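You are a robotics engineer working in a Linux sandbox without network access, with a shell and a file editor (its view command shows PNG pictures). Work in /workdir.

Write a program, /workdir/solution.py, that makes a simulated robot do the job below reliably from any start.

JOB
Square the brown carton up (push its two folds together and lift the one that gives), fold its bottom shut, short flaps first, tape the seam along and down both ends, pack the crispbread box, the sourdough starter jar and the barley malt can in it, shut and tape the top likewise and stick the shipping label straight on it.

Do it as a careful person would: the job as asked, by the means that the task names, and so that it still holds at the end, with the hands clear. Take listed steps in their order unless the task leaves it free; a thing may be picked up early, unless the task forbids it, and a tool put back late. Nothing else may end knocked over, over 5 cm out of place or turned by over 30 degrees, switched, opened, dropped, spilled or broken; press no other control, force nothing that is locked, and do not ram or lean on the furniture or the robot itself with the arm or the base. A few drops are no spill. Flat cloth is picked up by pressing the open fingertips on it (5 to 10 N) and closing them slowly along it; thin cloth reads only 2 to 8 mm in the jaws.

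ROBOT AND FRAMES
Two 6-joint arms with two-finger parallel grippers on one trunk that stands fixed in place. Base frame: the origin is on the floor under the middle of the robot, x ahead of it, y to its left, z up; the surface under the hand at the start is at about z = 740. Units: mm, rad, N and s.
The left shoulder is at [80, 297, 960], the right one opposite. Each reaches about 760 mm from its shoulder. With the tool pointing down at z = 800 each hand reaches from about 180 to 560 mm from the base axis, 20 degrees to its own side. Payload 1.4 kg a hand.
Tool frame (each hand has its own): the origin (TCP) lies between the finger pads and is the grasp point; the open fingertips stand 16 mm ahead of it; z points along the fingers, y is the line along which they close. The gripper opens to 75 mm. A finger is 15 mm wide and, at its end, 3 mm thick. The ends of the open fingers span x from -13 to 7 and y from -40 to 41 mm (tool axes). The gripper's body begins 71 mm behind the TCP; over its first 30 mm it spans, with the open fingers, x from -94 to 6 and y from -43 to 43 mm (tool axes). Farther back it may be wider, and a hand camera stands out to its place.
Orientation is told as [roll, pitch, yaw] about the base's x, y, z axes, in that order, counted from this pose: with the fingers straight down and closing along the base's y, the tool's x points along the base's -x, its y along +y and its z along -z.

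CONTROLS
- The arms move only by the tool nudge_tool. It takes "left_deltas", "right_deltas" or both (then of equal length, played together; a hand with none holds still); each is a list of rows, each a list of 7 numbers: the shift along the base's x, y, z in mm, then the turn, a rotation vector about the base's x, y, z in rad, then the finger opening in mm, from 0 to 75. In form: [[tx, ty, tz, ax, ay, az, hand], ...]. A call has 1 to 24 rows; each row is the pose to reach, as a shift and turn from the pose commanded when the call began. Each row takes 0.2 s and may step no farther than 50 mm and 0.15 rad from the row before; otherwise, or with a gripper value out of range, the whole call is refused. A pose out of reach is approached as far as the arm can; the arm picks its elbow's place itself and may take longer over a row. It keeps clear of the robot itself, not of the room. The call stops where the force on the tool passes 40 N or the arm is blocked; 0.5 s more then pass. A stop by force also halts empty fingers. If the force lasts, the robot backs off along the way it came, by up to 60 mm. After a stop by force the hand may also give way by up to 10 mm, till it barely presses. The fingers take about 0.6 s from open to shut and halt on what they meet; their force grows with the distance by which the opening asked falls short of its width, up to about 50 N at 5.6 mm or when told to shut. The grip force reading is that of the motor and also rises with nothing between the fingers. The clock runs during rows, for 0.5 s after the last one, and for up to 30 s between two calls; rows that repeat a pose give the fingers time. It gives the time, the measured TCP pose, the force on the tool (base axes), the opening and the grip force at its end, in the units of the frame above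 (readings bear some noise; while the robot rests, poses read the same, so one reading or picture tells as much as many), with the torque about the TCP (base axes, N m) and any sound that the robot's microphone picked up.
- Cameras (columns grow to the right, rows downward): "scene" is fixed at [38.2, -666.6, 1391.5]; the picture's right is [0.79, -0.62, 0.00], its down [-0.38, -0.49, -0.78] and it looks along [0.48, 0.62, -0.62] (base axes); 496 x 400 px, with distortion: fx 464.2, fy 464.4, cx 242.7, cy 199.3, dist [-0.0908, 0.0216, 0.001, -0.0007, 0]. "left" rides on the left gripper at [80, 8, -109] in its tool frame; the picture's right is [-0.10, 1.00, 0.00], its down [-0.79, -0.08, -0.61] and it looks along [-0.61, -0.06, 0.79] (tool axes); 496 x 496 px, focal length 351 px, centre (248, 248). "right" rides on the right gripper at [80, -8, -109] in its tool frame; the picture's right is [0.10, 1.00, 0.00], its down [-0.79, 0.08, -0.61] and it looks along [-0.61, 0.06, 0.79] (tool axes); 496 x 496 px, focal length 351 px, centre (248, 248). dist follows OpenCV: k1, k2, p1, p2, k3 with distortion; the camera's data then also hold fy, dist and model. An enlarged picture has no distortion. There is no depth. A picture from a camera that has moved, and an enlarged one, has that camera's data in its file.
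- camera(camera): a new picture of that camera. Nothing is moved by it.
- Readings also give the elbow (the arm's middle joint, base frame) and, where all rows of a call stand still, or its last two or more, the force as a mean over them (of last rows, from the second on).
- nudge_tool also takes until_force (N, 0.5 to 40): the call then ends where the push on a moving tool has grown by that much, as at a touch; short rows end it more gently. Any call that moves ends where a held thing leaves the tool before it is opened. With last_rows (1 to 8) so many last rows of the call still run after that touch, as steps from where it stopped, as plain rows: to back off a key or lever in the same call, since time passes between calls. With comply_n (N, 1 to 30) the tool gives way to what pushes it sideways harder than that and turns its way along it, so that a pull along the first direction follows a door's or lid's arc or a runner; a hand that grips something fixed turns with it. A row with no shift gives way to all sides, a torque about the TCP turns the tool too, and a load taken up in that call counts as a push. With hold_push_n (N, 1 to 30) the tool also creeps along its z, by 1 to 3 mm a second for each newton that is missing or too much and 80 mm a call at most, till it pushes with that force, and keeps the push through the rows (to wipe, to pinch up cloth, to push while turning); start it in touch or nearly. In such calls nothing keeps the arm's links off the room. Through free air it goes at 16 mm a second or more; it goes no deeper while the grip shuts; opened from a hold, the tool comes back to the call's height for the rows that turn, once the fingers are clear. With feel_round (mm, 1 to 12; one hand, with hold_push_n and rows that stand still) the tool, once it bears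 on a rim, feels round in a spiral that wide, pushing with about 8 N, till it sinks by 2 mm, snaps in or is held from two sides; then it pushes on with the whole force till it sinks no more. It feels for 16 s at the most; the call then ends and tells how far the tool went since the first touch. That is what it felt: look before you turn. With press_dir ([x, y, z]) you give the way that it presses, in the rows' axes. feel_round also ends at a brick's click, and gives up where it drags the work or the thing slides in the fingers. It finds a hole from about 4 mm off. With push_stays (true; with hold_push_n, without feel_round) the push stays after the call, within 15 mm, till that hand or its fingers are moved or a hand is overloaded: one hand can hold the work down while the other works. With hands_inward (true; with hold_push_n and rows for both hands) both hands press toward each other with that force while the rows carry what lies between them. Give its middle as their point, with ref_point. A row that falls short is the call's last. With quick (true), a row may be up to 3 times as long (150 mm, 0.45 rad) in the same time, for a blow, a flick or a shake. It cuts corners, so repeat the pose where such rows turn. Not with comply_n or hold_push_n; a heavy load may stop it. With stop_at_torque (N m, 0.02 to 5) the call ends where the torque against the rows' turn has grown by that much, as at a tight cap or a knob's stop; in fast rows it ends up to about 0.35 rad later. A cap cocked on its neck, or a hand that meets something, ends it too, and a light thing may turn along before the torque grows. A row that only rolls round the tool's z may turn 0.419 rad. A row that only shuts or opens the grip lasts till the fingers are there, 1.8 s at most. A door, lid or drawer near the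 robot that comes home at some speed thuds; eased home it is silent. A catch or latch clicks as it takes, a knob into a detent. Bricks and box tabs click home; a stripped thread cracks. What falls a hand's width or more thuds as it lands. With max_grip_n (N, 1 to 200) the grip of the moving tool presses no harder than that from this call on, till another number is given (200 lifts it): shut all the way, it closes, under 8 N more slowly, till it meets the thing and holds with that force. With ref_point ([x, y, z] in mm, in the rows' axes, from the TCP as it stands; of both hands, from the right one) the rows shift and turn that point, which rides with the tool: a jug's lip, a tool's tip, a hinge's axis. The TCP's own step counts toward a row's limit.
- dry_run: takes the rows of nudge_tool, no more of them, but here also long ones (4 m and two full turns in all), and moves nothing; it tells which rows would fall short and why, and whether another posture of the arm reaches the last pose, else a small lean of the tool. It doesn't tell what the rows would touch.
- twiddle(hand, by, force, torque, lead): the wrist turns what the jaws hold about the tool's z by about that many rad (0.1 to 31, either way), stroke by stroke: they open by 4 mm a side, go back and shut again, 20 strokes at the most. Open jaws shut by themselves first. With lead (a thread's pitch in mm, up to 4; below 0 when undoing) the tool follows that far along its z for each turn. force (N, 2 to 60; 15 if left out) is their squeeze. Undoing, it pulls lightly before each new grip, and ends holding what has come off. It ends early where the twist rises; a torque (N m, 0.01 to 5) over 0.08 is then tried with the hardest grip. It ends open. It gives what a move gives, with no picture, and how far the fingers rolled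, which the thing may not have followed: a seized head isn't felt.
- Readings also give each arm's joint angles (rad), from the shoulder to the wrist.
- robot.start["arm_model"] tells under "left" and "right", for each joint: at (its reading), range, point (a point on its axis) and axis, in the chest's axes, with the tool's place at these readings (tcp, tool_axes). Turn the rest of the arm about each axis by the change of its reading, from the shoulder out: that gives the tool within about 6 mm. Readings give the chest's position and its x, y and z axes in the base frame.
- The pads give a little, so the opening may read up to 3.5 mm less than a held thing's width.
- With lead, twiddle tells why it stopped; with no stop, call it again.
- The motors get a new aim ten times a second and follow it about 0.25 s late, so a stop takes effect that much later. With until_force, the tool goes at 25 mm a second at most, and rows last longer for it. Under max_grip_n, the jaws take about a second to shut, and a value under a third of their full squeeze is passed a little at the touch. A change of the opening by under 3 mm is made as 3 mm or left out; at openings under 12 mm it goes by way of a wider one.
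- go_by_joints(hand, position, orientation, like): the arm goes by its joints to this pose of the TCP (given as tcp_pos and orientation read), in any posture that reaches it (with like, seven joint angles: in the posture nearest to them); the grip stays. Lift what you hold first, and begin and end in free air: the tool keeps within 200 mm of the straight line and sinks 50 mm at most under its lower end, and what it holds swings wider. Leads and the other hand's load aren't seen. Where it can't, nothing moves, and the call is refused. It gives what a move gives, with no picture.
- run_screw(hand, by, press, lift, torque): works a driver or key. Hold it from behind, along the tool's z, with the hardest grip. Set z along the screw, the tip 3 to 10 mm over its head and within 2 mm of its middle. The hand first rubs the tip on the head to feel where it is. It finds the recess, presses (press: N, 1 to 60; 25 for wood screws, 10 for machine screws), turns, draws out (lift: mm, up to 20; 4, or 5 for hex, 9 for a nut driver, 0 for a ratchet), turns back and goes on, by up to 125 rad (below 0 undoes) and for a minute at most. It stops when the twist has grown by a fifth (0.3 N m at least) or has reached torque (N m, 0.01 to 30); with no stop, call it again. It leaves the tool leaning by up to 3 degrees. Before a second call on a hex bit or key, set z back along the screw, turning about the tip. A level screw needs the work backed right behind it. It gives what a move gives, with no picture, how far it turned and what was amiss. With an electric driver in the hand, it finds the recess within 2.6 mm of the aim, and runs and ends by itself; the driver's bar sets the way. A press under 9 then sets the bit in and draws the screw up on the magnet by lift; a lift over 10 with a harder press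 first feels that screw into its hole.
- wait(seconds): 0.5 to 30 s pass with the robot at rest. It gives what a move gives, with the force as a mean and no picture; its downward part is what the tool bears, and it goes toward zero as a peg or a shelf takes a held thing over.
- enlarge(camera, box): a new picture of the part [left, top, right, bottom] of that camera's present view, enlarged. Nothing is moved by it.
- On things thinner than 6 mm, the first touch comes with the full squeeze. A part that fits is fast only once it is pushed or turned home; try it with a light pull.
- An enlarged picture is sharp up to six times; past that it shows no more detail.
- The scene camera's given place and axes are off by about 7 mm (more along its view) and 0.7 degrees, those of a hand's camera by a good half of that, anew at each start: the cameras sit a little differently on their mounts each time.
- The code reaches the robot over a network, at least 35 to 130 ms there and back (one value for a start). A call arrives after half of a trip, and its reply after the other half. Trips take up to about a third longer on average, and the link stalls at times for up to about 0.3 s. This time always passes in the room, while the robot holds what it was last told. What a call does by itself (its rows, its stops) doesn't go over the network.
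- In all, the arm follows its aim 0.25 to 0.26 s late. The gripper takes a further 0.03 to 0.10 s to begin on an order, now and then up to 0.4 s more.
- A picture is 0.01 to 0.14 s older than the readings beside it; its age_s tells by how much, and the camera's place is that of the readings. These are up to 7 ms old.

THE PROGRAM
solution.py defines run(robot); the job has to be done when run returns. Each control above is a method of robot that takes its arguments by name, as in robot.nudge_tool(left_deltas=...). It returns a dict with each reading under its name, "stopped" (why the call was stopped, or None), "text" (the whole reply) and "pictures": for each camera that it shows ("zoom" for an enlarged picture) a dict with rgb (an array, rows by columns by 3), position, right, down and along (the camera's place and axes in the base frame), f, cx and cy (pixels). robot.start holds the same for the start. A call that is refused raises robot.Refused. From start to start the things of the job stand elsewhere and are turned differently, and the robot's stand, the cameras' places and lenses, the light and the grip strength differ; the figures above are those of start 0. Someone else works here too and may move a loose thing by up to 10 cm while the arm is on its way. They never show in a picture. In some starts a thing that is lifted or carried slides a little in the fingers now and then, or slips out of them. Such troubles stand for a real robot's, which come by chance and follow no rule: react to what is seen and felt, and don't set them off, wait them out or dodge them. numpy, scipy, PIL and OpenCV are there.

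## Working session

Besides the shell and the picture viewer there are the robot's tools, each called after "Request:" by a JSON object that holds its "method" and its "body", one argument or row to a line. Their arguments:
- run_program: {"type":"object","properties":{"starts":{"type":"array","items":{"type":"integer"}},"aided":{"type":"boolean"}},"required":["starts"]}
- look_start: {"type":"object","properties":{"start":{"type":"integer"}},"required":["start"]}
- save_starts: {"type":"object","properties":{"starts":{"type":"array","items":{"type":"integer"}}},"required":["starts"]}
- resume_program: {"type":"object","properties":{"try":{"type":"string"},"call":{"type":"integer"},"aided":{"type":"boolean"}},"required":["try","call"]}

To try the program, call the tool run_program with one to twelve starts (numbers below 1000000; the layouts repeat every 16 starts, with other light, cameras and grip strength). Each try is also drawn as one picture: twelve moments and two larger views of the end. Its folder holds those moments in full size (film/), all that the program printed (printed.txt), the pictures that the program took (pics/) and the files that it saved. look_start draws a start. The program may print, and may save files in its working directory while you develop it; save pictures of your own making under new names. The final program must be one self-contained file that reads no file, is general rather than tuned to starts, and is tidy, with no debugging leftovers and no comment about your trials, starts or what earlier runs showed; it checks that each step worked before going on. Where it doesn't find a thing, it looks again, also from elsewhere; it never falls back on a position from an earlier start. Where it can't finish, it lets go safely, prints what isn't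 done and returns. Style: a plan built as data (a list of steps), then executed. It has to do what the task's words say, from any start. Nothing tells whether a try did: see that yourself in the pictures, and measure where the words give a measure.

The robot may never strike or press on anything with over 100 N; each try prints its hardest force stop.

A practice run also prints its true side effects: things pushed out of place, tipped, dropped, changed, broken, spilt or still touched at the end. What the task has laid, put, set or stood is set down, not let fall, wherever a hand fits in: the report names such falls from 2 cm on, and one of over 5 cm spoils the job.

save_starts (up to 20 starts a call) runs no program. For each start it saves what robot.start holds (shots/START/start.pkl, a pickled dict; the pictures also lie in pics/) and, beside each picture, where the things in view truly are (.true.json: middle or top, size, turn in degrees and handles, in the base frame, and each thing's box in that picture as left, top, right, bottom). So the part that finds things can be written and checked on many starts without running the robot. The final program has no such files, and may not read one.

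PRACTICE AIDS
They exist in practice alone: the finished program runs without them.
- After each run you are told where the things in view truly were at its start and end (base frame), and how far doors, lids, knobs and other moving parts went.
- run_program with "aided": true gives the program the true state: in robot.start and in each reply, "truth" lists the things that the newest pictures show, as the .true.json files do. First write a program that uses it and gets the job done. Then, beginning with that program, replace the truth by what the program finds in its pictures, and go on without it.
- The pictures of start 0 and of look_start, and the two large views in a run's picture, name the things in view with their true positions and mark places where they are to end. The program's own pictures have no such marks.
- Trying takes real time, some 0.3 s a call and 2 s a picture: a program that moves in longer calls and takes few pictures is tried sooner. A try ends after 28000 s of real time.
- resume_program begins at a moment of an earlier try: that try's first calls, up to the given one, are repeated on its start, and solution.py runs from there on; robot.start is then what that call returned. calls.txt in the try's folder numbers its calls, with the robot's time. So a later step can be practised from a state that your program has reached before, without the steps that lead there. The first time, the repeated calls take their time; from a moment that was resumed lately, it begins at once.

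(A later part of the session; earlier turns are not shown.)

```bash
cd /workdir; cat src/20_arms.py
```

```text
# ---------------------------------------------------------------- moving the arms

STIFFNESS = vec(80, 80, 80, 10, 10, 10)
FRICTION = vec(6.5, 11, 17.5, 21.5, 19.5, 15.5) / 1000
LOAD_FRICTION = vec(0, 1.7, 0, 0, 0, 0) / 1000
SAG = vec(0, 0.55, 0.45, 0, 0, 0) / 1000
FLEX = vec(0, 0.8, 0.6, 5, 9, 9) / 1000
PLAY = vec(3, 0.8, 0.6, 2.1, 3, 2.5) / 1000
MOST_LEAD = 0.52
FULL_GRIP = 200
NO_FORCE = np.zeros(3)
# Unknown errors. For each arm: six joint zeros, its foot's shift and turn, its camera's shift and turn.
ERROR_SLOT = {'left': slice(0, 18), 'right': slice(18, 36), 'scene': slice(36, 42)}
ERROR_SIZE = np.r_[2 * [0.015, 0.015, 0.015, 0.05, 0.035, 0.04, 2, 2, 2, 0.004, 0.004, 0.001,
                        3, 3, 3, 0.006, 0.006, 0.006], 5, 5, 5, 0.008, 0.008, 0.008]


def first_errors():
    """The errors to start from and their covariance; the joint zeros cancel at the middle of the work space."""
    errors, mixing = np.zeros(len(ERROR_SIZE)), np.eye(len(ERROR_SIZE))
    for hand in HANDS:
        at = ERROR_SLOT[hand].start
        errors[at + 8], errors[at + 10] = -3.0, -0.015
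        middle = joints_for(hand, Pose((375, 250 * SIDE[hand], 900), DOWN))[0]
        mixing[at + 6:at + 9, at:at + 6] = -jacobian(hand, middle)[:3]
    return errors, mixing @ np.diag(ERROR_SIZE ** 2) @ mixing.T


def displaced(pose, error):
    return Pose(pose.p + error[:3], from_rotvec(error[3:]) @ pose.R)


def footing(hand, errors):
    """How the whole arm is displaced."""
    return displaced(Pose(FOOT[hand]), errors[ERROR_SLOT[hand]][6:12]) * Pose(-FOOT[hand])


def true_tool(hand, q, errors):
    return footing(hand, errors) * tool_at(hand, q + errors[ERROR_SLOT[hand]][:6])


class Trouble(Exception):
    """A step has not worked."""


class Way:
    """A pose that a hand passes, with its finger gap there and the force that it gives at the tool point `at`."""

    def __init__(self, pose, gap=None, force=NO_FORCE, at=TIP, pace=35.0, rest=0):
        self.pose, self.gap, self.force, self.at, self.pace, self.rest = pose, gap, force, at, pace, rest

    def toward(self, other, share, gap):
        weights = vec((1 - share) * norm(self.force), share * norm(other.force)) + 1e-9
        return Way(self.pose.toward(other.pose, share), gap, self.force + share * (other.force - self.force),
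                   weights @ [self.at, other.at] / weights.sum())


class Load:
    """What a hand carries: its weight, its middle of mass and balls that cover it, in tool axes."""

    def __init__(self, weight=0.0, middle=NO_FORCE, balls=()):
        self.weight, self.middle, self.balls = weight, middle, np.reshape(balls, (-1, 4))


class Arms:
    """Moves both hands to true poses, allowing for the joints' errors, friction and give."""

    def __init__(self, robot):
        self.robot = robot
        self.reply = robot.start
        self.errors, self.doubt = first_errors()
        self.load = {hand: Load() for hand in HANDS}
        self.gap = {hand: float(np.clip(self.reply[hand + '_finger_gap'], 0, 75)) for hand in HANDS}
        self.sent, self.goal, self.drag, self.trim = {}, {}, {}, {}
        self.most_grip = dict.fromkeys(HANDS, FULL_GRIP)
        self.adrift = set()
        self.heard = ''
        for hand in HANDS:
            self.take_stock(hand)

    def take_stock(self, hand):
        """The hand is commanded to where it is."""
        self.sent[hand] = self.reading(hand)
        self.slacken(hand)
        self.goal[hand] = Way(self.sent[hand])
        self.goal[hand] = Way(self.pose(hand), None, -self.load[hand].weight * Z, self.load[hand].middle)

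    def slacken(self, hand):
        """Leaves to the joints' friction what it can bear of the load: a command far above a still hand counts as blocked."""
        load, q = self.load[hand], joints_for(hand, self.sent[hand])[0]
        self.drag[hand] = -np.sign(joint_torques(hand, q, load.weight * Z, load.middle).round(1))
        self.trim[hand] = np.zeros(6)

    def call(self, control, **arguments):
        reply = getattr(self.robot, control)(**arguments)
        if 'left_tcp_pos' in reply:
            self.reply = reply
        if control not in ('camera', 'enlarge'):
            self.heard += ' '.join(re.findall(r'heard: (.*)', reply['text'])) + ' '
        return reply

    def reading(self, hand):
        angles = Rotation.from_euler('xyz', self.reply[hand + '_orientation'])
        return Pose(self.reply[hand + '_tcp_pos'], angles.as_matrix() @ DOWN)

    def opening(self, hand):
        return self.reply[hand + '_finger_gap']

    def force(self, hand):
        return np.array(self.reply[hand + '_wrist_force'], float)

    def effort(self, hand, q, way):
        """Joint torques for the load and the push; a push is kept below what would count as a blocked arm."""
        load, push = self.load[hand], joint_torques(hand, q, way.force, way.at)
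        if norm(way.force) > 15:
            push /= max(1.0, norm(jacobian(hand, q)[3:] @ (push / STIFFNESS)) / MOST_LEAD)
        return joint_torques(hand, q, load.weight * Z, load.middle) + push

    def give(self, hand, way):
        """How far the command has to lie beyond the pose for the load and the push."""
        q = joints_for(hand, way.pose)[0]
        return jacobian(hand, q)[:3] @ (self.effort(hand, q, way) / STIFFNESS)

    def bent_joints(self, hand):
        """The joint angles as read, with the links' bend but without the zeros' errors."""
        q = joints_for(hand, self.reading(hand))[0]
        return q - FLEX * (own_weight(hand, q) + self.effort(hand, q, self.goal[hand])) - PLAY * self.drag[hand]

    def pose(self, hand):
        return true_tool(hand, self.bent_joints(hand), self.errors)

    def joints(self, hand, pose):
        return joints_for(hand, footing(hand, self.errors).inv() * pose)

    def room(self, hand, pose):
        return self.joints(hand, pose)[1]

    def tip(self, hand):
        return self.pose(hand)(TIP)

    def aim(self, hand):
        return self.goal[hand].pose

    def miss(self, hand):
        return norm(self.tip(hand) - self.aim(hand)(TIP))

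    def on_tool(self, hand, gap=None):
        gap = max(self.gap[hand], self.opening(hand)) if gap is None else gap
        return np.vstack([hand_balls(hand, gap), self.load[hand].balls])

    def command_for(self, hand, q, way, drag):
        effort, weight = self.effort(hand, q, way), own_weight(hand, q)
        q = (q - self.errors[ERROR_SLOT[hand]][:6] + self.trim[hand] + FLEX * (weight + effort) + SAG * weight
             + effort / STIFFNESS + drag * (FRICTION + LOAD_FRICTION * np.abs(weight + effort) + PLAY))
        return np.clip(q, JOINT_RANGE[:, 0] + 0.01, JOINT_RANGE[:, 1] - 0.01)

    def spread(self, stages):
        """Cuts stages (each a dict of hand: Way) into short steps."""
        last, gaps, steps = dict(self.goal), dict(self.gap), []
        for stage in stages:
            count = 1
            for hand, way in stage.items():
                shift, angle = last[hand].pose.gap_to(way.pose)
                push = norm(self.give(hand, way) - self.give(hand, Way(way.pose, None, last[hand].force, last[hand].at)))
                count = max(count, math.ceil(max(shift / way.pace, angle / min(0.13, 0.04 + way.pace / 400), push / 22) - 0.01))
                gaps[hand] = gaps[hand] if way.gap is None else way.gap
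            for i in range(count + max(way.rest for way in stage.values())):
                share = min(1.0, (i + 1) / count)
                steps.append({hand: last[hand].toward(way, share, gaps[hand]) for hand, way in stage.items()})
            last.update(stage)
        return steps

    def first_of(self, steps):
        """As many steps as one call takes: a push that grows much within a call would count as a blocked arm.

        So would a load that is taken up in a short call, so a loaded hand is let go on while it travels.
        """
        def allowed(hand, way):
            return 36 + bool(self.load[hand].weight) * self.aim(hand).gap_to(way.pose)[0]

        before = {hand: self.give(hand, self.goal[hand]) for hand in HANDS}
        for count, step in enumerate(steps[1:24], 1):
            if any(norm(self.give(hand, way) - before[hand]) > allowed(hand, way) for hand, way in step.items()):
                return steps[:count]
        return steps[:24]

    def rows_for(self, steps):
        """For each row and each hand that it moves: the pose to command, the Way and the joints' drag."""
        sent, drag, rows = dict(self.sent), dict(self.drag), []
        joints = {hand: self.joints(hand, self.aim(hand))[0] for hand in HANDS}
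        for number, step in enumerate(steps):
            wanted, count = {}, 1
            for hand, way in step.items():
                q, room = self.joints(hand, way.pose)
                if room < -0.2:
                    raise Trouble(f'the {hand} hand cannot reach {way.pose.p.round()}')
                drag[hand] = np.clip(drag[hand] + (q - joints[hand]) / 0.002, -1, 1)
                joints[hand] = q
                wanted[hand] = tool_at(hand, self.command_for(hand, q, way, drag[hand]))
                shift, angle = sent[hand].gap_to(wanted[hand])
                count = max(count, math.ceil(max(shift / 49, angle / 0.147)))
            rows += [(number, {hand: (sent[hand].toward(wanted[hand], (i + 1) / count), step[hand], drag[hand])
                               for hand in step}) for i in range(count)]
            sent.update(wanted)
        return rows

    def deltas(self, hand, rows):
        """The hand's rows for the robot, and its state after each of them."""
        sent, way = self.sent[hand], self.goal[hand]
        states = [(sent, Way(way.pose, self.gap[hand], way.force, way.at), self.drag[hand])]
        for _, row in rows:
            states.append(row.get(hand, states[-1]))
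        return [[*map(float, pose.p - sent.p), *map(float, rotvec(pose.R @ sent.R.T)), float(way.gap)]
                for pose, way, _ in states[1:]], states

    def run(self, *stages, **options):
        """Takes the hands through the stages."""
        steps, shortfalls = self.spread(stages), 0
        while steps:
            rows = self.rows_for(self.first_of(steps))
            while len(rows) > 24:
                rows = [row for row in rows if row[0] < rows[24][0]] or rows[:24]
            moves = {hand: self.deltas(hand, rows) for hand in HANDS if any(hand in row for _, row in rows)}
            reply = self.call('nudge_tool', **{hand + '_deltas': move[0] for hand, move in moves.items()}, **options)
            short = {hand: (int(row), float(by)) for hand, row, by in
                     re.findall(r'(\w+) hand out of reach.*?row (\d+).*?short by ([\d.]+)', reply['text'])}
            last = [int(row) for row in re.findall(r'row (\d+)', reply['stopped'] or '')]
            last = min(last + [row for row, _ in short.values()] + [len(rows)])
            for hand, (_, states) in moves.items():
                self.sent[hand], self.goal[hand], self.drag[hand] = states[last]
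                self.gap[hand] = self.goal[hand].gap
                if hand in short:
                    step = states[last - 1][0].gap_to(self.sent[hand])[0]
                    self.sent[hand] = self.sent[hand].toward(states[last - 1][0], short[hand][1] / max(step, short[hand][1], 1))
                    self.adrift.add(hand)
            steps = steps[rows[last - 1][0] + 1:]
            if reply['stopped']:
                steps = self.after_stop(reply['stopped'], shortfalls, steps)
            shortfalls += bool(short or reply['stopped'])
            if shortfalls > 6:
                raise Trouble('the arms cannot go that way')

    def after_stop(self, reason, shortfalls, steps):
        """A stop leaves both hands commanded to where they are. Gives the steps that take them back to their goals and on.

        Card that leaves the fingers is no trouble, nor is an arm that lags for a while. A push that makes it lag is eased.
        """
        goals = dict(self.goal)
        for hand in HANDS:
            self.take_stock(hand)
        self.adrift.update(HANDS)
        loaded = any(self.load[hand].weight and f'{hand} hand' in reason for hand in HANDS)
        pushing = [hand for hand in HANDS if norm(goals[hand].force) > 10 and f'{hand} hand' in reason and 'blocked' in reason]
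        lagging = 'blocked' in reason and 'on something' not in reason
        if not ('left the tool' in reason and not loaded or 'blocked' in reason and shortfalls < (4 if pushing or lagging else 1)):
            raise Trouble(reason.split(';')[0])
        if lagging and steps:
            goals = {hand: way for hand, way in goals.items() if not (self.load[hand].weight and hand in steps[0])}
        goals, *steps = [{hand: Way(way.pose, way.gap, way.force * (0.9 if hand in pushing else 1), way.at, way.pace, way.rest)
                          for hand, way in step.items()} for step in [goals] + steps]
        return self.spread([goals]) + steps

    def grip(self, hands, gap, width=0.0, force=FULL_GRIP):
        """Sets the fingers, and waits till they are there, have met something that wide or stand still."""
        limit = {'max_grip_n': force} if any(self.most_grip[hand] != force for hand in hands) else {}
        self.most_grip.update(dict.fromkeys(hands, force))
        for _ in range(5):
            before = {hand: self.opening(hand) for hand in hands}
            self.run({hand: Way(way.pose, gap, way.force, way.at, rest=2) for hand, way in self.goal.items() if hand in hands}, **limit)
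            if all(abs(self.opening(hand) - gap) < width + 2 or abs(self.opening(hand) - before[hand]) < 0.5 for hand in hands):
                break

    def ease_off(self):
        """Ends all pushes, and draws the hands a little away from where they work."""
        for hand in sorted(HANDS, key=lambda hand: self.load[hand].weight):
            pose, along = self.pose(hand), self.pose(hand).R[:, 2]
            self.run({hand: Way(pose, pace=15, rest=1)})
            if self.load[hand].balls.size:
                shifts = [100 * Z, 50 * Z]
            else:
                shifts = [35 * Z - 60 * along, -60 * along, 40 * Z, -25 * along]
                if self.opening(hand) > self.gap[hand] + 1.5:
                    self.grip([hand], min(75.0, self.opening(hand) + 35))
            reachable = [pose.shifted(shift) for shift in shifts if self.room(hand, pose.shifted(shift)) > 0.03]
            self.run(*[{hand: Way(away, pace=12)} for away in reachable[:1]])

    def settle(self, *hands):
        """In free air: takes out the error that the joints' friction has left."""
        for _ in range(2):
            hands = [hand for hand in hands if self.miss(hand) > 2]
            for hand in hands:
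                miss = self.joints(hand, self.aim(hand))[0] - self.joints(hand, self.pose(hand))[0]
                miss = np.where(np.abs(miss) > 0.0025, miss, 0).clip(-0.02, 0.02)
                self.trim[hand] = self.trim[hand] + np.where(miss * self.drag[hand] < 0, miss / 2, miss)
                self.drag[hand] = np.where(miss, np.sign(miss), self.drag[hand])
            if hands:
                self.run({hand: Way(self.aim(hand), rest=1) for hand in hands})

    def regain(self):
        """In free air: makes sure again of the commanded pose after rows that fell short."""
        for hand in sorted(self.adrift):
            self.take_stock(hand)
            pose = self.sent[hand]
            try:
                self.call('go_by_joints', hand=hand, position=list(map(float, pose.p)),
                          orientation=list(map(float, Rotation.from_matrix(pose.R @ DOWN).as_euler('xyz'))),
                          like=list(map(float, self.reply[hand + '_joint angles'])))
            except self.robot.Refused:
                continue
            self.adrift.discard(hand)


# ---------------------------------------------------------------- free ways through the room

BODY = [(Pose((45, 0, 780)), vec(115, 425, 88)), (Pose((30, 0, 880)), vec(70, 400, 25))] \
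    + [(Pose(FOOT[hand]), vec(62, 62, 60)) for hand in HANDS]
HOME = {hand: Pose((235, 325 * SIDE[hand], 965), down(-12 * SIDE[hand], 3)) for hand in HANDS}


def block(pose, low, high):
    """A box as its middle's pose and its half sizes."""
    return pose * Pose((vec(*low) + high) / 2), (vec(*high) - low) / 2


def off_block(middles, radii, pose, half):
    out = np.abs(pose.inv()(middles)) - half
    return (np.linalg.norm(np.maximum(out, 0), axis=-1) + np.minimum(out.max(-1), 0) - radii).min(-1)


def off_balls(middles, radii, others, other_radii):
    apart = np.linalg.norm(middles[..., :, None, :] - others[..., None, :, :], axis=-1)
    return (apart - radii[:, None] - other_radii).min((-1, -2))


def joint_line(stations):
    """Joint angles in small steps through the stations."""
    line = [stations[0]]
    for start, end in zip(stations, stations[1:]):
        count = max(1, math.ceil(np.max(np.abs(end - start) / vec(0.07, 0.07, 0.07, 0.1, 0.1, 0.12))))
        line += [start + (end - start) * (i + 1) / count for i in range(count)]
    return np.array(line)


class Router:
    """Finds ways for the hands that keep clear of the blocks, the robot's body and each other."""

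    MARGIN = 22.0
    ARM_MARGIN = 18.0

    def __init__(self, arms, blocks):
        self.arms, self.blocks = arms, blocks

    def clearance(self, hand, q, other=None, gap=None):
        """Free distance (mm) at joint angles q; `other` are the other arm's."""
        on_tool = self.arms.on_tool(hand, gap)
        middles, radii = arm_balls(hand, q, on_tool)
        n = len(on_tool)
        free = [off_block(middles, radii, *b) for b in self.blocks]
        free += [off_block(middles[..., :n, :], radii[:n], *b) for b in BODY]
        free.append(off_balls(middles[..., :n, :], radii[:n], middles[..., n:n + 7, :], radii[n:n + 7]))
        if other is not None:
            others = arm_balls(OTHER[hand], other, self.arms.on_tool(OTHER[hand]))
            free.append(off_balls(middles, radii, *others) - self.ARM_MARGIN)
        return np.min(free, 0)

    def between(self, joints):
        """Free distance (mm) between the two arms at these joint angles."""
        return off_balls(*[part for hand, q in joints.items() for part in arm_balls(hand, q, self.arms.on_tool(hand))])

    def shortfall(self, hand, line, other):
        """By how much a line comes nearer to things than the margin, or than its own ends do."""
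        free = self.clearance(hand, line, other)
        tips = arm_chain(hand, line)[2]
        wanted = np.full(len(line), self.MARGIN)
        for end in (0, -1):
            wanted = np.minimum(wanted, free[end] - 2 + 0.2 * np.linalg.norm(tips - tips[end], axis=1))
        return float(np.max(wanted - free))

    def line(self, hand, start, end, other=None):
        def raised(q, height):
            pose = tool_at(hand, q)
            for shift in (height * Z, height * Z - 0.3 * height * pose.R[:, 2], -height * pose.R[:, 2]):
                if self.arms.room(hand, pose.shifted(shift)) > 0.03:
                    return joints_for(hand, pose.shifted(shift))[0]
            return np.clip(q - vec(0, height / 400, 0, 0, 0, 0), *JOINT_RANGE.T)

        firsts = [[]] + [[raised(start, height)] for height in (50, 110, 180)]
        lasts = [[]] + [[raised(end, height)] for height in (50, 110, 180)]
        dice = np.random.default_rng(0)
        middles = [[], [joints_for(hand, HOME[hand])[0]]]
        middles += [[np.clip((start + end) / 2 - vec(0, 0.2, 0, 0, 0, 0) + dice.normal(0, 0.35, 6),
                             JOINT_RANGE[:, 0] + 0.1, JOINT_RANGE[:, 1] - 0.1)] for _ in range(25)]
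        lines = sorted((joint_line([start] + a + b + c + [end]) for a in firsts for b in middles for c in lasts),
                       key=len)
        best = None
        for line in lines:
            short = self.shortfall(hand, line, other)
            if best is None or short < best[0]:
                best = short, line
            if short <= 0:
                break
        return best

    def stages(self, targets, pace):
        """Stages that bring the hands to their target poses: together if that is safe, else in turn."""
        starts = {hand: joints_for(hand, self.arms.aim(hand))[0] for hand in HANDS}
        ends = {hand: joints_for(hand, pose)[0] for hand, pose in targets.items()}
        for hand, pose in targets.items():
            if self.arms.room(hand, pose) < -0.15:
                raise Trouble(f'the {hand} hand cannot reach {pose.p.round()}')
        plans = []
        if len(targets) == 2:
            lines = {hand: self.line(hand, starts[hand], ends[hand])[1] for hand in HANDS}
            shares = np.linspace(0, 1, max(len(line) for line in lines.values()))
            lines = {hand: np.column_stack([np.interp(shares, np.linspace(0, 1, len(line)), q) for q in line.T])
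                     for hand, line in lines.items()}
            plans.append((max(self.shortfall(hand, lines[hand], lines[OTHER[hand]]) for hand in HANDS),
                          [{hand: lines[hand][i] for hand in HANDS} for i in range(1, len(shares))]))
        for order in itertools.permutations(targets):
            if not plans or min(short for short, _ in plans) > 0:
                now, worst, plan = dict(starts), -math.inf, []
                for hand in order:
                    if plan:
                        worst = max(worst, min(self.between(starts), self.between(ends), 40.0) - self.between(now))
                    short, line = self.line(hand, starts[hand], ends[hand], now[OTHER[hand]])
                    now[hand], worst, plan = ends[hand], max(worst, short), plan + [{hand: q} for q in line[1:]]
                plans.append((worst, plan))
        short, plan = min(plans, key=lambda p: p[0])
        if short > self.MARGIN:
            raise Trouble('there is no free way for the hands')
        return [{hand: Way(tool_at(hand, q), pace=pace) for hand, q in step.items()} for step in plan]
```

```bash
cd /workdir; cat dev/tail.py; ls runs/112_start119 | head -50; W=200 dev/sum 112_start119 | head -150
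```

```text
# ================================================================ DEV ONLY
import pickle, sys, time, glob, os, traceback
np.set_printoptions(precision=1, suppress=True, linewidth=170)
sys.modules.setdefault(__name__, sys.modules.get(__name__) or type(sys)(__name__))
class Dev:
    trace = False; least = (9,); n = 0; truth = {}; seen = set(); log = []; t0 = time.time(); arms = None
def f1(v): return '[' + ' '.join('%.1f' % x for x in np.ravel(v)) + ']'
def note(r):
    Dev.seen = set()
    for t in r.get('truth') or []:
        k = t['name'].replace('brown carton ', ''); Dev.truth[k] = t; Dev.seen.add(k)
_call = Arms.call
def call(self, control, **kw):
    Dev.arms = self
    r = _call(self, control, **kw); Dev.n += 1; note(r)
    if Dev.trace and control == 'nudge_tool':
        T = true_carton(); tips = [T[0].inv()(self.tip(h)) for h in HANDS] if T else []
        print(f'[{Dev.n}]', ' '.join(f'{h[0]} {f1(self.tip(h))} Fy {self.force(h)[1]:.1f}' for h in HANDS), '| on', *map(f1, tips), 'fold %.0f' % T[1] if T else '', 'ex%s ey%s' % tuple((100 * T[0].R[:, k]).round().astype(int) for k in (0, 1)) if T else '')
    for l in r['text'].split('\n'):
        if control not in ('camera', 'enlarge') and l.strip() and not l.startswith(('clock', 'left_', 'right_', 'chest', 'right joints allow', 'left joints allow', 'truth', 'stops so')): print(f'  [{Dev.n}] >>', l[:170])
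    return r
Arms.call = call
_rows = Arms.rows_for
def rows_for(self, steps):
    for h in HANDS:
        rooms = [self.joints(h, s[h].pose) for s in steps if h in s]
        if rooms: q, r = min(rooms, key=lambda a: a[1]); Dev.least = min(Dev.least, (r, h[0], int(np.argmin(np.minimum(q - JOINT_RANGE[:, 0], JOINT_RANGE[:, 1] - q))) + 1 if np.min(np.minimum(q - JOINT_RANGE[:, 0], JOINT_RANGE[:, 1] - q)) < r + 1e-6 else 0))
        if rooms and min(r for _, r in rooms) < 0.0: q, r = min(rooms, key=lambda a: a[1]); print(f'  !! {h} room {r:.2f} q', ' '.join('%.2f' % x for x in q))
    return _rows(self, steps)
Arms.rows_for = rows_for
class Pick(pickle.Pickler):
    def reducer_override(self, o):
        return NotImplemented
    def persistent_id(self, o):
        if isinstance(o, type) and o.__name__ in globals() and globals()[o.__name__] is o and o.__module__ == __name__: return o.__name__
        if Dev.arms is not None and o is Dev.arms.robot: return 'ROBOT'
class Unpick(pickle.Unpickler):
    def persistent_load(self, k): return Dev.robot if k == 'ROBOT' else globals()[k]
def dump(o, path):
    with open(path, 'wb') as f: Pick(f).dump(o)
def undump(path):
    return Unpick(open(path, 'rb')).load()
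def view_state(self):
    d = dict(self.__dict__); d['maps'] = {}; d['rgb'] = np.round(self.rgb - 4).clip(0, 255).astype(np.uint8); return d
def view_set(self, d):
    self.__dict__.update(d); self.rgb = self.rgb.astype(np.float32) + 4
View.__getstate__ = view_state; View.__setstate__ = view_set
def show(tag='', hands=HANDS):
    a = Dev.arms
    for h in hands:
        m = a.pose(h); g = a.aim(h)
        print(f"[{Dev.n}] {tag} {h[0]} tip={f1(m(TIP))} e={f1(m.p - g.p)} eR={f1(np.degrees(rotvec(m.R @ g.R.T)))} F={f1(a.force(h))} gap={a.opening(h)}")
def true_carton():
    t = Dev.truth; k = [k for k in ('back wall', 'left wall', 'right wall') if k in Dev.seen]
    if not k: return None
    ey = -unit(t[k[0]]['axis']); ex = None
    for f, sg in (('back bottom flap', 1), ('front bottom flap', -1), ('back top flap', -1), ('front top flap', 1)):
        if f in Dev.seen: ex = sg * unit(t[f]['axis'])
    if ex is None: return None
    ex = unit(ex - ey * (ex @ ey)); R = np.column_stack([ex, ey, np.cross(ex, ey)])
    a = t[k[0]]['now'] if k[0] != 'back wall' else 180 - t[k[0]]['now']
    off = {'back wall': vec(75 * cos(a), 0, 75 * sin(a) + 1.75), 'left wall': vec(-110 - 1.75 * sin(a), 0, 1.75 * cos(a)), 'right wall': vec(110 + 1.75 * sin(a), 0, -1.75 * cos(a))}[k[0]]
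    return Pose(vec(*t[k[0]]['centre']) - R @ off, R), a
def box(tag=''):
    t = Dev.truth; T = true_carton()
    s = ' '.join(f"{''.join(w[0] for w in k.split())}={t[k]['now']:.0f}{'' if k in Dev.seen else '?'}" for k in sorted(t) if 'now' in t[k] and 'flap' in k and abs(t[k]['now']) > 3)
    print(f"[{Dev.n}] {tag} true", (f"{f1(T[0].p)} ex{(T[0].R[:,0]*100).round().astype(int)} ey{(T[0].R[:,1]*100).round().astype(int)} yaw {T[0].yaw:.1f} fold {T[1]:.0f}" if T else '-'), s)
def true_of(name):
    for k, t in Dev.truth.items():
        if name in k and 'goal' not in k and 'centre' in t: return f"{t['centre']} y{t.get('yaw')} t{t.get('tilt')}{'' if k in Dev.seen else '(old)'}"
def draw(thing, views, errors):
    out = []
    for v in views:
        im = np.ascontiguousarray((v.rgb - 4).clip(0, 255).astype(np.uint8)); e = v.eye(errors)
        for th in (thing if isinstance(thing, list) else [thing]):
            o = Outline(v, e, th.parts(), 4.0)
            for p in o.uv:
                if 0 <= p[0] < im.shape[1] and 0 <= p[1] < im.shape[0]: cv2.circle(im, (int(p[0]), int(p[1])), 1, (0, 255, 0), -1)
        s = 496 / max(im.shape[:2]); im = cv2.resize(im, None, fx=s, fy=s); c = np.zeros((496, 496, 3), np.uint8); c[:im.shape[0], :im.shape[1]] = im[:496, :496]; out.append(c)
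    return out
def sheet(ims, path='/workdir/tmp/a.png', cols=4, scale=1.0):
    cols = min(cols, len(ims)); ims = ims + [0 * ims[0]] * (-len(ims) % cols)
    W = np.vstack([np.hstack(ims[i:i + cols]) for i in range(0, len(ims), cols)])
    cv2.imwrite(path, cv2.resize(W, None, fx=scale, fy=scale, interpolation=cv2.INTER_AREA)[:, :, ::-1])
def begin(robot):
    sys.stdout = open('log.txt', 'w', buffering=1); Dev.robot = robot; Dev.t0 = time.time(); note(robot.start)
Dev.split = False; Dev.sheets = True; Dev.mock = False
def truth_line(th):
    if th.name == 'carton':
        T = true_carton(); s = f"carton {f1(th.pose.p)} yaw {th.pose.yaw:.1f} fold {th.fold:.0f} flaps {th.flaps.round().astype(int).tolist()}"
        if T: s += f" | err {f1(th.pose.p - T[0].p)} {np.degrees(th.pose.gap_to(T[0])[1]):.1f}deg fold {T[1]:.0f} " + ' '.join(f"{''.join(w[0] for w in k.split()[:2])}={t['now']:.0f}{'' if k in Dev.seen else '?'}" for k, t in sorted(Dev.truth.items()) if 'now' in t and 'flap' in k and abs(t['now']) > 3)
        return s
    k = {'tape gun': 'red tape gun', 'label feeder': 'shipping label'}.get(th.name, th.name); t = Dev.truth.get(k)
    return f"{th.name} {f1(th.pose.p)} yaw {th.pose.yaw:.1f}" + (f" | err {f1(th.pose.p - t['centre'])} yaw {t.get('yaw')} tilt {t.get('tilt')}{'' if k in Dev.seen else ' (old)'}" if t else '')
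_measure = Bench.measure
def measure(self, thing, views, *a, **k):
    r = _measure(self, thing, views, *a, **k)
    print(f'[{Dev.n}] see', (truth_line(r) + f' m={r.match:.2f} moved {r.pose.gap_to(thing.pose)[0]:.0f}') if r else f'{thing.name} NOT FOUND; expected ' + truth_line(thing))
    if thing.name == 'carton' and self.packed and Dev.truth and self.carton.upper_flaps.max() < 20 and not Dev.mock: goods(self)
    if Dev.sheets: sheet(draw(r or thing, views, self.arms.errors), f'see{Dev.n:03d}.jpg', scale=0.8)
    for h, th in self.held.items():
        if th.name in Dev.seen: print('   held', truth_line(th.moved(self.arms.pose(h) * th.pose)), 'my tilt %.0f' % np.degrees(np.arccos((self.arms.pose(h) * th.pose).R[2, 2])))
    return r
Bench.measure = measure
_find = Bench.find
def find(self, thing, views):
    r = _find(self, thing, views)
    if not Dev.mock and (r is None or r.match < 0.6):
        print(f'[{Dev.n}] find', thing.name, r and 'm=%.2f' % r.match); self.arms.reply = {a: b for a, b in self.arms.reply.items() if a != 'pictures'}
        dump((self, thing, views), f'find{Dev.n:03d}_{thing.name.split()[-1]}.pkl')
    return r
Bench.find = find
_lih = Bench.look_in_hand
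def look_in_hand(self, hand, cameras):
    before = self.held[hand].pose; fit = self.eyes.fit; got = []
    def spy(thing, views, *a, **k): r = fit(thing, views, *a, **k); got.append((r, thing, views)); return r
    self.eyes.fit = spy
    try: r = _lih(self, hand, cameras)
    finally: del self.eyes.fit
    w = r.moved(self.arms.pose(hand) * r.pose); ms = [round(g[0].match, 2) if g[0] else 0 for g in got]; got = got[int(np.argmax(ms))]; print('   fits', ms)
    print(f'[{Dev.n}] in {hand}', truth_line(w), 'my tilt %.1f' % np.degrees(np.arccos(w.pose.R[2, 2])), 'grip at', f1(r.pose.inv().p), 'change', f1(r.pose.p - before.p), f1(np.degrees(rotvec(r.pose.R @ before.R.T))), 'm=%.2f doubt %s' % (got[0].match, f1(got[0].doubt)) if got[0] else 'NOT FOUND', 'gap', self.arms.opening(hand))
    if Dev.sheets: sheet(draw(w, got[2], self.arms.errors), f'see{Dev.n:03d}.jpg', scale=0.8)
    return r
Bench.look_in_hand = look_in_hand
_run = Arms.run
def run_stages(self, *stages, **k):
    contact = any(norm(w.force) > 0 for s in stages for w in s.values())
    if Dev.split and contact and len(stages) > 1:
        for s in stages: _run(self, s, **k); show('', list(s)); box(true_of('tape gun') if 'left' in s and self.load['left'].weight > 4 else '')
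    else:
        try: _run(self, *stages, **k)
        finally:
            if not Dev.mock and (contact or Dev.split or len(stages) < 4): show('', [h for h in HANDS if any(h in s for s in stages)])
Arms.run = run_stages
def refresh(bench):
    for proto in (GUN, FEEDER, *GOODS):
        for th in [*bench.things.values(), *bench.held.values()]:
            if th.name == proto.name and np.allclose(th.high, proto.high) and th.period == proto.period: th.__dict__.update(proto.__dict__, pose=th.pose)
    if not hasattr(bench, 'landings'): bench.landings = []
    if not hasattr(bench, 'awkward'): bench.awkward = set()
    bench.eyes.things = bench.things; bench.lost = {}
    if not hasattr(bench.arms, 'most_grip'): bench.arms.most_grip = dict.fromkeys(HANDS, 200)
    if not hasattr(bench, 'homes'):
        bench.homes = {GUN.name: bench.gun_home}; bench.lost = set(); bench.packed = set(bench.packed); bench.sights = []; bench.landing = None
def dev_plan(robot, resume=None, stop=99, plan=None, first=None):
    """resume=(run, pickle name); first = plan index to begin at"""
    begin(robot); plan = list(plan or PLAN); first = first or 0
    if resume:
        bench, Dev.n, Dev.truth = undump(glob.glob(f'/workdir/runs/{resume[0]}*/step{resume[1]}.pkl')[0]); Dev.arms = bench.arms
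        refresh(bench)
        if not first and plan == list(PLAN): first = int(str(resume[1]).split('_')[0])
    else: bench = Bench(robot); Dev.arms = bench.arms
    began, times = [], collections.Counter()
    def mark(k, name):
        bench.arms.reply = {a: b for a, b in bench.arms.reply.items() if a != 'pictures'}
        sights, bench.sights = bench.sights, []
        dump((bench, Dev.n, Dev.truth), f'step{k}{"_%d" % times[k] if times[k] else ""}.pkl'); times[k] += 1; bench.sights = sights
        print(f"== step {k} after call {Dev.n} clock {bench.arms.reply['clock']} real {time.time() - Dev.t0:.0f}", name)
    def wrapped(k, step):
        def action(b, **kw):
            if k < first and not began: return
            began.append(k); mark(k, step.name)
            try: step.action(b, **kw)
            except Exception as e:
                print('TROUBLE', k, repr(e)[:150], ' < '.join(f'{f.name}:{f.lineno}' for f in traceback.extract_tb(e.__traceback__)[:0:-1])); box(); raise
            if Dev.least[0] < 0.12: print('   least room step', k, '%.2f %s J%d' % Dev.least)
            Dev.least = (9,)
            if step.action is survey:
                print('edge', bench.edge, 'ends', f1(bench.ends))
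                for th in bench.things.values(): print('  ', truth_line(th), 'm=%.2f' % th.match)
        return step._replace(action=action)
    try: left = carry_out(bench, [wrapped(k, s) for k, s in enumerate(plan[:stop])], (Trouble, robot.Refused, ValueError))
    except Exception: print('Error', traceback.format_exc()[-900:]); left = ['crash']
    mark(min(stop, len(plan)) if not left else 99, 'END' + (' FAILED' if left else ''))
    return bench
_recover = recover
def recover(bench):
    print(f'== recover after call {Dev.n}'); _recover(bench); print('   recovered; held', {h: t.name for h, t in bench.held.items()}, 'packed', bench.packed)
_check_tape = check_tape
def tape_log(bench):
    carton = bench.carton
    strip = [(along, 1) for along in range(-100, 101, 20)] + [(LONG / 2 + CARD, -drop) for drop in (15, 25, 35)]
    for name, acr in (('on', (-12, -6, 6, 12)), ('off', (-55, -48, 48, 55))):
        spots = carton.lid()(np.array([[(along, across, height) for across in acr] for along, height in strip]))
        for v in bench.sights: print('   tape', name, v.camera, (100 * np.nan_to_num(bench.eyes.shade([v], spots, 'orange')).mean(1)).astype(int))
def check_tape(bench):
    try: _check_tape(bench)
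    except Trouble as e:
        print('TROUBLE (ignored)', e)
    tape_log(bench)
PLAN = [s._replace(action=check_tape) if s.action is _check_tape else s for s in PLAN]
def goods(b):
    T = true_carton(); F = b.carton.moved(T[0]).floor() if T else b.carton.floor()
    for g in GOODS:
        t = Dev.truth.get(g.name)
        if t and g.name in b.packed: print('    goods', g.name, f1(F.inv()(vec(*t['centre']))), true_of(g.name))
def tell(b):
    sheet(sum([draw(b.carton, [b.eyes.hand_view(h)], b.arms.errors) for h in HANDS], []) + draw(b.carton, [b.eyes.scene_view(b.carton.pose.p, 400)], b.arms.errors), f'see{Dev.n:03d}.jpg', scale=0.8)
    goods(b); box()
TELL = Step('tell', tell); SPLIT = Step('split', lambda b: setattr(Dev, 'split', True)); UNSPLIT = Step('unsplit', lambda b: setattr(Dev, 'split', False))
def go_on(robot, run, k, steps): return dev_plan(robot, resume=(run, k), plan=[TELL] * 50 + list(steps), first=50)
def snap(b, cam, point, width, name):
    """an enlarged picture round a point"""
    a = b.arms
    if cam == 'scene': v = b.eyes.scene_view(point, width)
    else:
        v = b.eyes.hand_view(cam)
        if width:
            uv, d = v.pixels(v.eye(a.errors), point); s = min(496, v.focal * width / float(d)); c = np.clip(uv - s / 2, 0, 496 - s)
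            v = View(a, cam, a.call('enlarge', camera=cam, box=[int(k) for k in (*c, *(c + s))])['pictures']['zoom'], b.eyes.whites)
    cv2.imwrite(f'snap{Dev.n:03d}_{name}.png', (v.rgb - 4).clip(0, 255).astype(np.uint8)[:, :, ::-1]); return v
def lab(tag=''):
    t = Dev.truth['shipping label']; print(f'[{Dev.n}] {tag} label', {k: v for k, v in t.items() if k not in ('name', 'box')}, 'shipping label' in Dev.seen, 'feeder', true_of('label feeder'), Dev.arms.heard); Dev.arms.heard = ''
calls.txt
film
film.png
find557_feeder.pkl
log.txt
pics
printed.txt
see032.jpg
see043.jpg
see046.jpg
see058.jpg
see063.jpg
see068.jpg
see077.jpg
see082.jpg
see101.jpg
see106.jpg
see114.jpg
see119.jpg
see127.jpg
see132.jpg
see138.jpg
see143.jpg
see160.jpg
see165.jpg
see173.jpg
see181.jpg
see192.jpg
see194.jpg
see237.jpg
see251.jpg
see259.jpg
see263.jpg
see269.jpg
see279.jpg
see284.jpg
see291.jpg
see295.jpg
see303.jpg
see314.jpg
see324.jpg
see331.jpg
see341.jpg
see349.jpg
see360.jpg
see397.jpg
see402.jpg
see411.jpg
see419.jpg
see430.jpg
==0 c0 t0 r0 find the things
==1 c29 t33 r164 clear a place for the carton
[32] barley malt can [419 -313 775] yaw 0 | err [-1 0 0] yaw 77 m=0.88 moved 2
[43] barley malt can [473 -447 775] yaw -0 | err [-2 -1 0] yaw 77 m=0.90 moved 3
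[46] crispbread box [383 223 773] yaw -56 | err [0 1 0] yaw -56 m=0.96 moved 0
[58] crispbread box [383 257 773] yaw -7 | err [0 1 0] yaw -7 m=0.92 moved 3
==2 c58 t101 r250 lay the carton ready
[63] carton [468 -65 746] yaw -75 err [-0 -0 -0] 0.4deg fold 2  m=0.99 moved 1
[68] carton [468 -64 746] yaw -75 err [-0 -0 -0] 0.5deg fold 2  m=0.89 moved 0
[77] carton [449 -70 746] yaw -89 err [-0 -0 -0] 0.2deg fold 2  m=0.99 moved 1
==3 c77 t129 r296 square the carton up
[82] carton [449 -70 746] yaw -89 err [-0 0 -0] 0.3deg fold 2  m=0.92 moved 0
[101] carton [448 -12 818] yaw -92 err [0 0 0] 0.1deg fold 88  m=0.85 moved 15
==4 c101 t179 r378 stand the carton bottom up
[106] carton [448 -12 818] yaw -92 err [-0 0 0] 0.1deg fold 88  m=0.86 moved 0
[114] carton [451 2 865] yaw -90 err [-0 1 -0] 0.1deg fold 85  m=0.91 moved 5
==5 c114 t212 r426 fold the short bottom flaps
[119] carton [451 2 865] yaw -90 err [-0 0 -0] 0.3deg fold 85  m=0.72 moved 1
[127] carton [450 4 865] yaw -91 err [1 0 -0] 0.6deg fold 87 lb=109 rb=109 m=0.86 moved 2
==6 c127 t238 r477 fold the long bottom flaps
[132] carton [450 3 865] yaw -91 err [0 0 -0] 0.5deg fold 87 lb=109 rb=109 m=0.97 moved 1
[138] carton [450 32 865] yaw -147 err [0 0 -0] 0.1deg fold 87 lb=104 rb=104 m=0.89 moved 2
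[143] carton [449 31 865] yaw -147 err [0 0 -0] 0.2deg fold 87 lb=104 rb=104 m=0.94 moved 1
[160] carton [448 32 865] yaw -148 err [0 1 -0] 0.0deg fold 87 bb=53 fb=51 lb=104 rb=104 m=0.93 moved 2
==7 c160 t292 r571 fetch the tape gun for the bottom
[165] tape gun [683 -365 769] yaw -7 | err [-0 -0 0] yaw -7 m=0.72 moved 2
[173] in right tape gun [691 -365 863] yaw -7 | err [0 0 3] yaw -7 tilt 2 my tilt 3 grip at [-112 -18 4] change [1 0 -0] [-0 0 -0] m=0.67 doubt [1 1 0] gap 21.8
[181] in right tape gun [485 -141 1073] yaw 0 | err [-0 -2 1] yaw 1 tilt 90 my tilt 90 grip at [-112 -18 3] change [-0 0 -0] [0 0 0] m=0.83 doubt [1 1 0] gap 21.8
==8 c188 t335 r651 tape the bottom
[192] carton [447 31 865] yaw -149 err [0 1 -0] 0.1deg fold 87 bb=53 fb=51 lb=104 rb=104 m=0.99 moved 1
[194] in left tape gun [629 143 1100] yaw -146 | err [1 0 -1] yaw -149 tilt 90 my tilt 89 grip at [-46 -18 4] change [1 0 -3] [0 -0 -0] m=0.89 doubt [2 1 0] gap 21.8
  [201] >> heard: rip
  [202] >> heard: rip
  [203] >> heard: rip
  [204] >> heard: rip
  [205] >> heard: rip, rip
  [215] >> heard: rip, rip, rip
  [216] >> heard: rip
  [225] >> heard: rip
  [226] >> heard: snap
==9 c232 t413 r815 put the tape gun back after the bottom
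[237] in left tape gun [490 -135 1066] yaw 0 | err [0 1 -2] yaw 1 tilt 91 my tilt 90 grip at [-47 -18 5] change [1 0 -0] [0 -0 0] m=0.69 doubt [1 1 0] gap 21.8
[251] in right tape gun [686 -362 810] yaw -8 | err [2 0 -7] yaw -8 my tilt 2 grip at [-115 -18 2] change [-0 0 3] [-0 1 -0] m=0.71 doubt [1 1 0] gap 21.8
[259] tape gun [675 -361 769] yaw -7 | err [-0 -0 0] yaw -8 m=0.71 moved 10
==10 c259 t458 r906 check the tape on the bottom
[263] carton [447 31 865] yaw -148 err [0 0 -0] 0.0deg fold 87 bb=91 fb=91 lb=103 rb=104 m=0.85 moved 0
==11 c263 t462 r915 stand the carton upright
[269] carton [447 31 865] yaw -148 err [0 -0 -0] 0.1deg fold 87 bb=91 fb=91 lb=103 rb=104? m=0.86 moved 0
[279] carton [431 3 792] yaw -1 err [0 0 0] 0.5deg fold 87 bb=90 fb=90 lb=103 rb=104? m=0.95 moved 24
==12 c279 t498 r972 pack the jar
[284] carton [430 3 792] yaw -1 err [0 0 0] 0.4deg fold 87 bb=90 fb=90 lb=103 rb=103 m=0.90 moved 0
[291] carton [452 34 792] yaw 30 err [-0 0 0] 0.1deg fold 87 bb=90? fb=90 lb=103 rb=103 m=0.93 moved 3
[295] sourdough starter jar [376 -443 776] yaw -30 | err [-2 0 0] yaw -20 m=0.72 moved 0
[303] carton [452 34 792] yaw 30 err [-0 0 0] 0.0deg fold 87 bb=90 fb=90 lb=103? rb=103 m=0.94 moved 0
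==13 c309 t559 r1059 push the jar into the corner
[314] carton [453 35 792] yaw 30 err [0 0 0] 0.0deg fold 87 bb=90 fb=90? lb=101? rb=98 m=0.96 moved 1
==14 c320 t586 r1100 pack the can
[324] barley malt can [475 -444 775] yaw 15 | err [0 1 0] yaw 77 m=0.93 moved 3
[331] carton [459 35 792] yaw 32 err [0 0 0] 0.0deg fold 87 bb=90 fb=90 lb=99? rb=97 m=0.94 moved 6
==15 c337 t622 r1156 pack the crispbread
[341] crispbread box [384 256 773] yaw -7 | err [1 -0 0] yaw -7 m=0.94 moved 2
[349] carton [459 35 792] yaw 32 err [1 0 0] 0.6deg fold 87 bb=90 fb=90 lb=99 rb=92? m=0.83 moved 0
==16 c355 t656 r1213 fold the top flaps
[360] carton [459 35 792] yaw 32 err [0 0 0] 0.8deg fold 87 bb=90 fb=90? lb=99 rb=91? m=0.92 moved 0
[397] carton [457 36 792] yaw 33 err [1 1 0] 0.2deg fold 87 bb=90 bt=53 fb=90 ft=50 lb=99 lt=95 rb=91? rt=89 m=0.96 moved 3
==17 c397 t726 r1338 fetch the tape gun for the top
[402] tape gun [676 -360 769] yaw -7 | err [-0 0 0] yaw -8 m=0.69 moved 1
[411] in right tape gun [684 -361 862] yaw -7 | err [1 0 3] yaw -8 tilt 2 my tilt 3 grip at [-112 -18 3] change [0 -0 -1] [0 -0 -0] m=0.69 doubt [1 1 0] gap 21.8
[419] in right tape gun [486 -136 1072] yaw 3 | err [3 3 -1] yaw 1 tilt 91 my tilt 91 grip at [-116 -18 4] change [0 0 6] [-0 2 -0] m=0.81 doubt [1 1 0] gap 21.8
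==18 c426 t769 r1410 tape the top
[430] carton [457 36 792] yaw 32 err [1 1 0] 0.3deg fold 87 bb=90 bt=53 fb=90 ft=50 lb=99 lt=95 rb=91? rt=89 m=0.96 moved 0
[432] in left tape gun [636 157 1035] yaw -127 | err [-0 -0 0] yaw -129 tilt 88 my tilt 87 grip at [-44 -18 1] change [-3 0 0] [-0 -2 -0] m=0.88 doubt [1 1 0] gap 21.8
  [439] >> heard: rip
  [440] >> heard: rip
  [441] >> heard: rip
  [442] >> heard: rip
  [443] >> heard: rip, rip
  [454] >> heard: rip, rip, rip
  [455] >> heard: rip
  [464] >> heard: rip
  [465] >> heard: snap
==19 c471 t849 r1601 put the tape gun back after the top
[476] in left tape gun [487 -140 1069] yaw 0 | err [1 0 -1] yaw 1 tilt 90 my tilt 90 grip at [-44 -18 -0] change [-0 -0 2] [0 -0 -0] m=0.76 doubt [1 1 0] gap 21.8
[490] in right tape gun [682 -363 814] yaw -7 | err [-1 0 1] yaw -8 my tilt 0 grip at [-114 -18 0] change [-0 -0 -3] [-0 -0 0] m=0.72 doubt [1 1 0] gap 21.8
[498] tape gun [686 -364 769] yaw -8 | err [-0 0 0] yaw -8 m=0.68 moved 2
==20 c498 t894 r1682 check the tape on the top
[502] carton [457 37 792] yaw 32 err [0 1 0] 0.2deg fold 88 bb=90 bt=90 fb=90 ft=90 lb=99 lt=95 rb=91? rt=90 m=0.90 moved 1
==21 c502 t898 r1690 lay the label on the carton
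[508] label feeder [621 209 815] yaw -3 | err [1 0 0] yaw -93 m=0.74 moved 2
[514] carton [457 37 792] yaw 32 err [0 1 0] 0.1deg fold 88 bb=90 bt=90 fb=90 ft=90 lb=99 lt=95 rb=91? rt=90 m=0.87 moved 0
[517] shipping label NOT FOUND; expected shipping label [439 64 844] yaw 32 | err [-193 -145 29] yaw -86
TROUBLE 21 Trouble('the fingers have missed the label') lay_label:2412
== recover after call 518
[526] carton [457 37 792] yaw 32 err [0 1 0] 0.1deg fold 88 bb=90 bt=90 fb=90 ft=90 lb=99 lt=95 rb=91? rt=90 m=0.90 moved 0
==21 c526 t935 r1742 lay the label on the carton
[532] label feeder [620 208 815] yaw -3 | err [-12 -1 0] yaw -86 m=0.54 moved 1
[538] carton [457 37 792] yaw 32 err [0 1 0] 0.1deg fold 88 bb=90 bt=90 fb=90 ft=90 lb=99 lt=95 rb=91? rt=90 m=0.92 moved 0
[541] shipping label NOT FOUND; expected shipping label [439 64 844] yaw 32 | err [-193 -145 29] yaw -86
TROUBLE 21 Trouble('the fingers have missed the label') lay_label:2412
== recover after call 542
[550] carton [457 37 792] yaw 32 err [0 1 0] 0.1deg fold 88 bb=90 bt=90 fb=90 ft=90 lb=99 lt=95 rb=91? rt=90 m=0.90 moved 0
==21 c550 t973 r1789 lay the label on the carton
[557] label feeder NOT FOUND; expected label feeder [620 208 815] yaw -3 | err [-12 -1 0] yaw -86
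[561] label feeder [621 209 815] yaw -3 | err [-12 -0 0] yaw -86 m=0.66 moved 1
[569] carton [457 37 792] yaw 32 err [0 1 0] 0.1deg fold 88 bb=90 bt=90 fb=90 ft=90 lb=99 lt=95 rb=91? rt=90 m=0.92 moved 0
[572] shipping label NOT FOUND; expected shipping label [439 65 844] yaw 32 | err [-193 -145 29] yaw -86
TROUBLE 21 Trouble('the fingers have missed the label') lay_label:2412
==99 c573 t1015 r1838 END FAILED
```

```bash
cd /workdir; sed -n '/== step 21 after call 502/,/== recover after call 518/p' runs/112_start119/log.txt | cut -c1-260; grep -n '' runs/112_start119/calls.txt | sed -n 503,520p | cut -c1-200; rm -f tmp/a.png; dev/see 112_start119 508 514 517 532
```

```text
== step 21 after call 502 clock 898.2 real 1690 lay the label on the carton
[505]  l tip=[403.1 105.5 956.8] e=[-0.2 -4.2 0.6] eR=[-0.2 0.0 -0.3] F=[-4.5 3.1 -2.2] gap=39.8
[508] see label feeder [621.0 209.5 815.0] yaw -3.8 | err [1.0 0.5 0.0] yaw -93.0 tilt 0 m=0.74 moved 2
[509]  l tip=[579.3 211.7 827.1] e=[0.1 -0.5 1.9] eR=[-0.1 -0.6 -0.0] F=[-4.6 0.1 1.0] gap=39.8
[510]  l tip=[582.7 209.8 830.2] e=[3.6 -2.3 5.1] eR=[0.2 -0.6 -0.8] F=[-3.2 -0.2 1.7] gap=0.0
[511]  l tip=[600.0 210.0 917.8] e=[0.8 -0.8 2.7] eR=[0.3 -0.7 -0.5] F=[-1.5 -0.6 -3.0] gap=0.0
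[514] see carton [457.5 37.1 792.5] yaw 32.8 fold 87 flaps [[90, 90, 90, 90], [84, 90, 87, 90]] | err [0.7 1.3 0.5] 0.1deg fold 88 bb=90 bt=90 fb=90 ft=90 lb=99 lt=95 rb=91? rt=90 m=0.87 moved 0
   held shipping label [453.5 75.6 955.0] yaw 32.8 | err [-179.5 -134.4 140.0] yaw -86.0 tilt 0 my tilt 18
[517] see shipping label NOT FOUND; expected shipping label [439.6 64.8 844.9] yaw 32.8 | err [-193.4 -145.2 29.9] yaw -86.0 tilt 0
   held shipping label [441.4 65.7 856.9] yaw 33.2 | err [-191.6 -144.3 41.9] yaw -86.0 tilt 0 my tilt 18
TROUBLE 21 Trouble('the fingers have missed the label') lay_label:2412
[518]  true [456.8 35.7 792.0] ex[84 54  0] ey[  0   0 100] yaw 32.7 fold 88 bbf=90 btf=90 fbf=90 ftf=90 lbf=99 ltf=95 rbf=91? rtf=90
Could not lay the label on the carton: the fingers have missed the label.
== recover after call 518
503:503 899.9 s enlarge
504:504 903.0 s nudge_tool
505:505 904.4 s nudge_tool
506:506 908.8 s nudge_tool
507:507 908.8 s camera
508:508 908.9 s enlarge
509:509 911.6 s nudge_tool
510:510 913.2 s nudge_tool
511:511 915.8 s nudge_tool
512:512 920.2 s nudge_tool
513:513 920.2 s camera
514:514 920.3 s enlarge
515:515 924.9 s nudge_tool
516:516 925.0 s camera
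517:517 925.0 s enlarge
518:518 925.4 s enlarge
519:519 926.4 s nudge_tool
520:520 928.4 s nudge_tool
```

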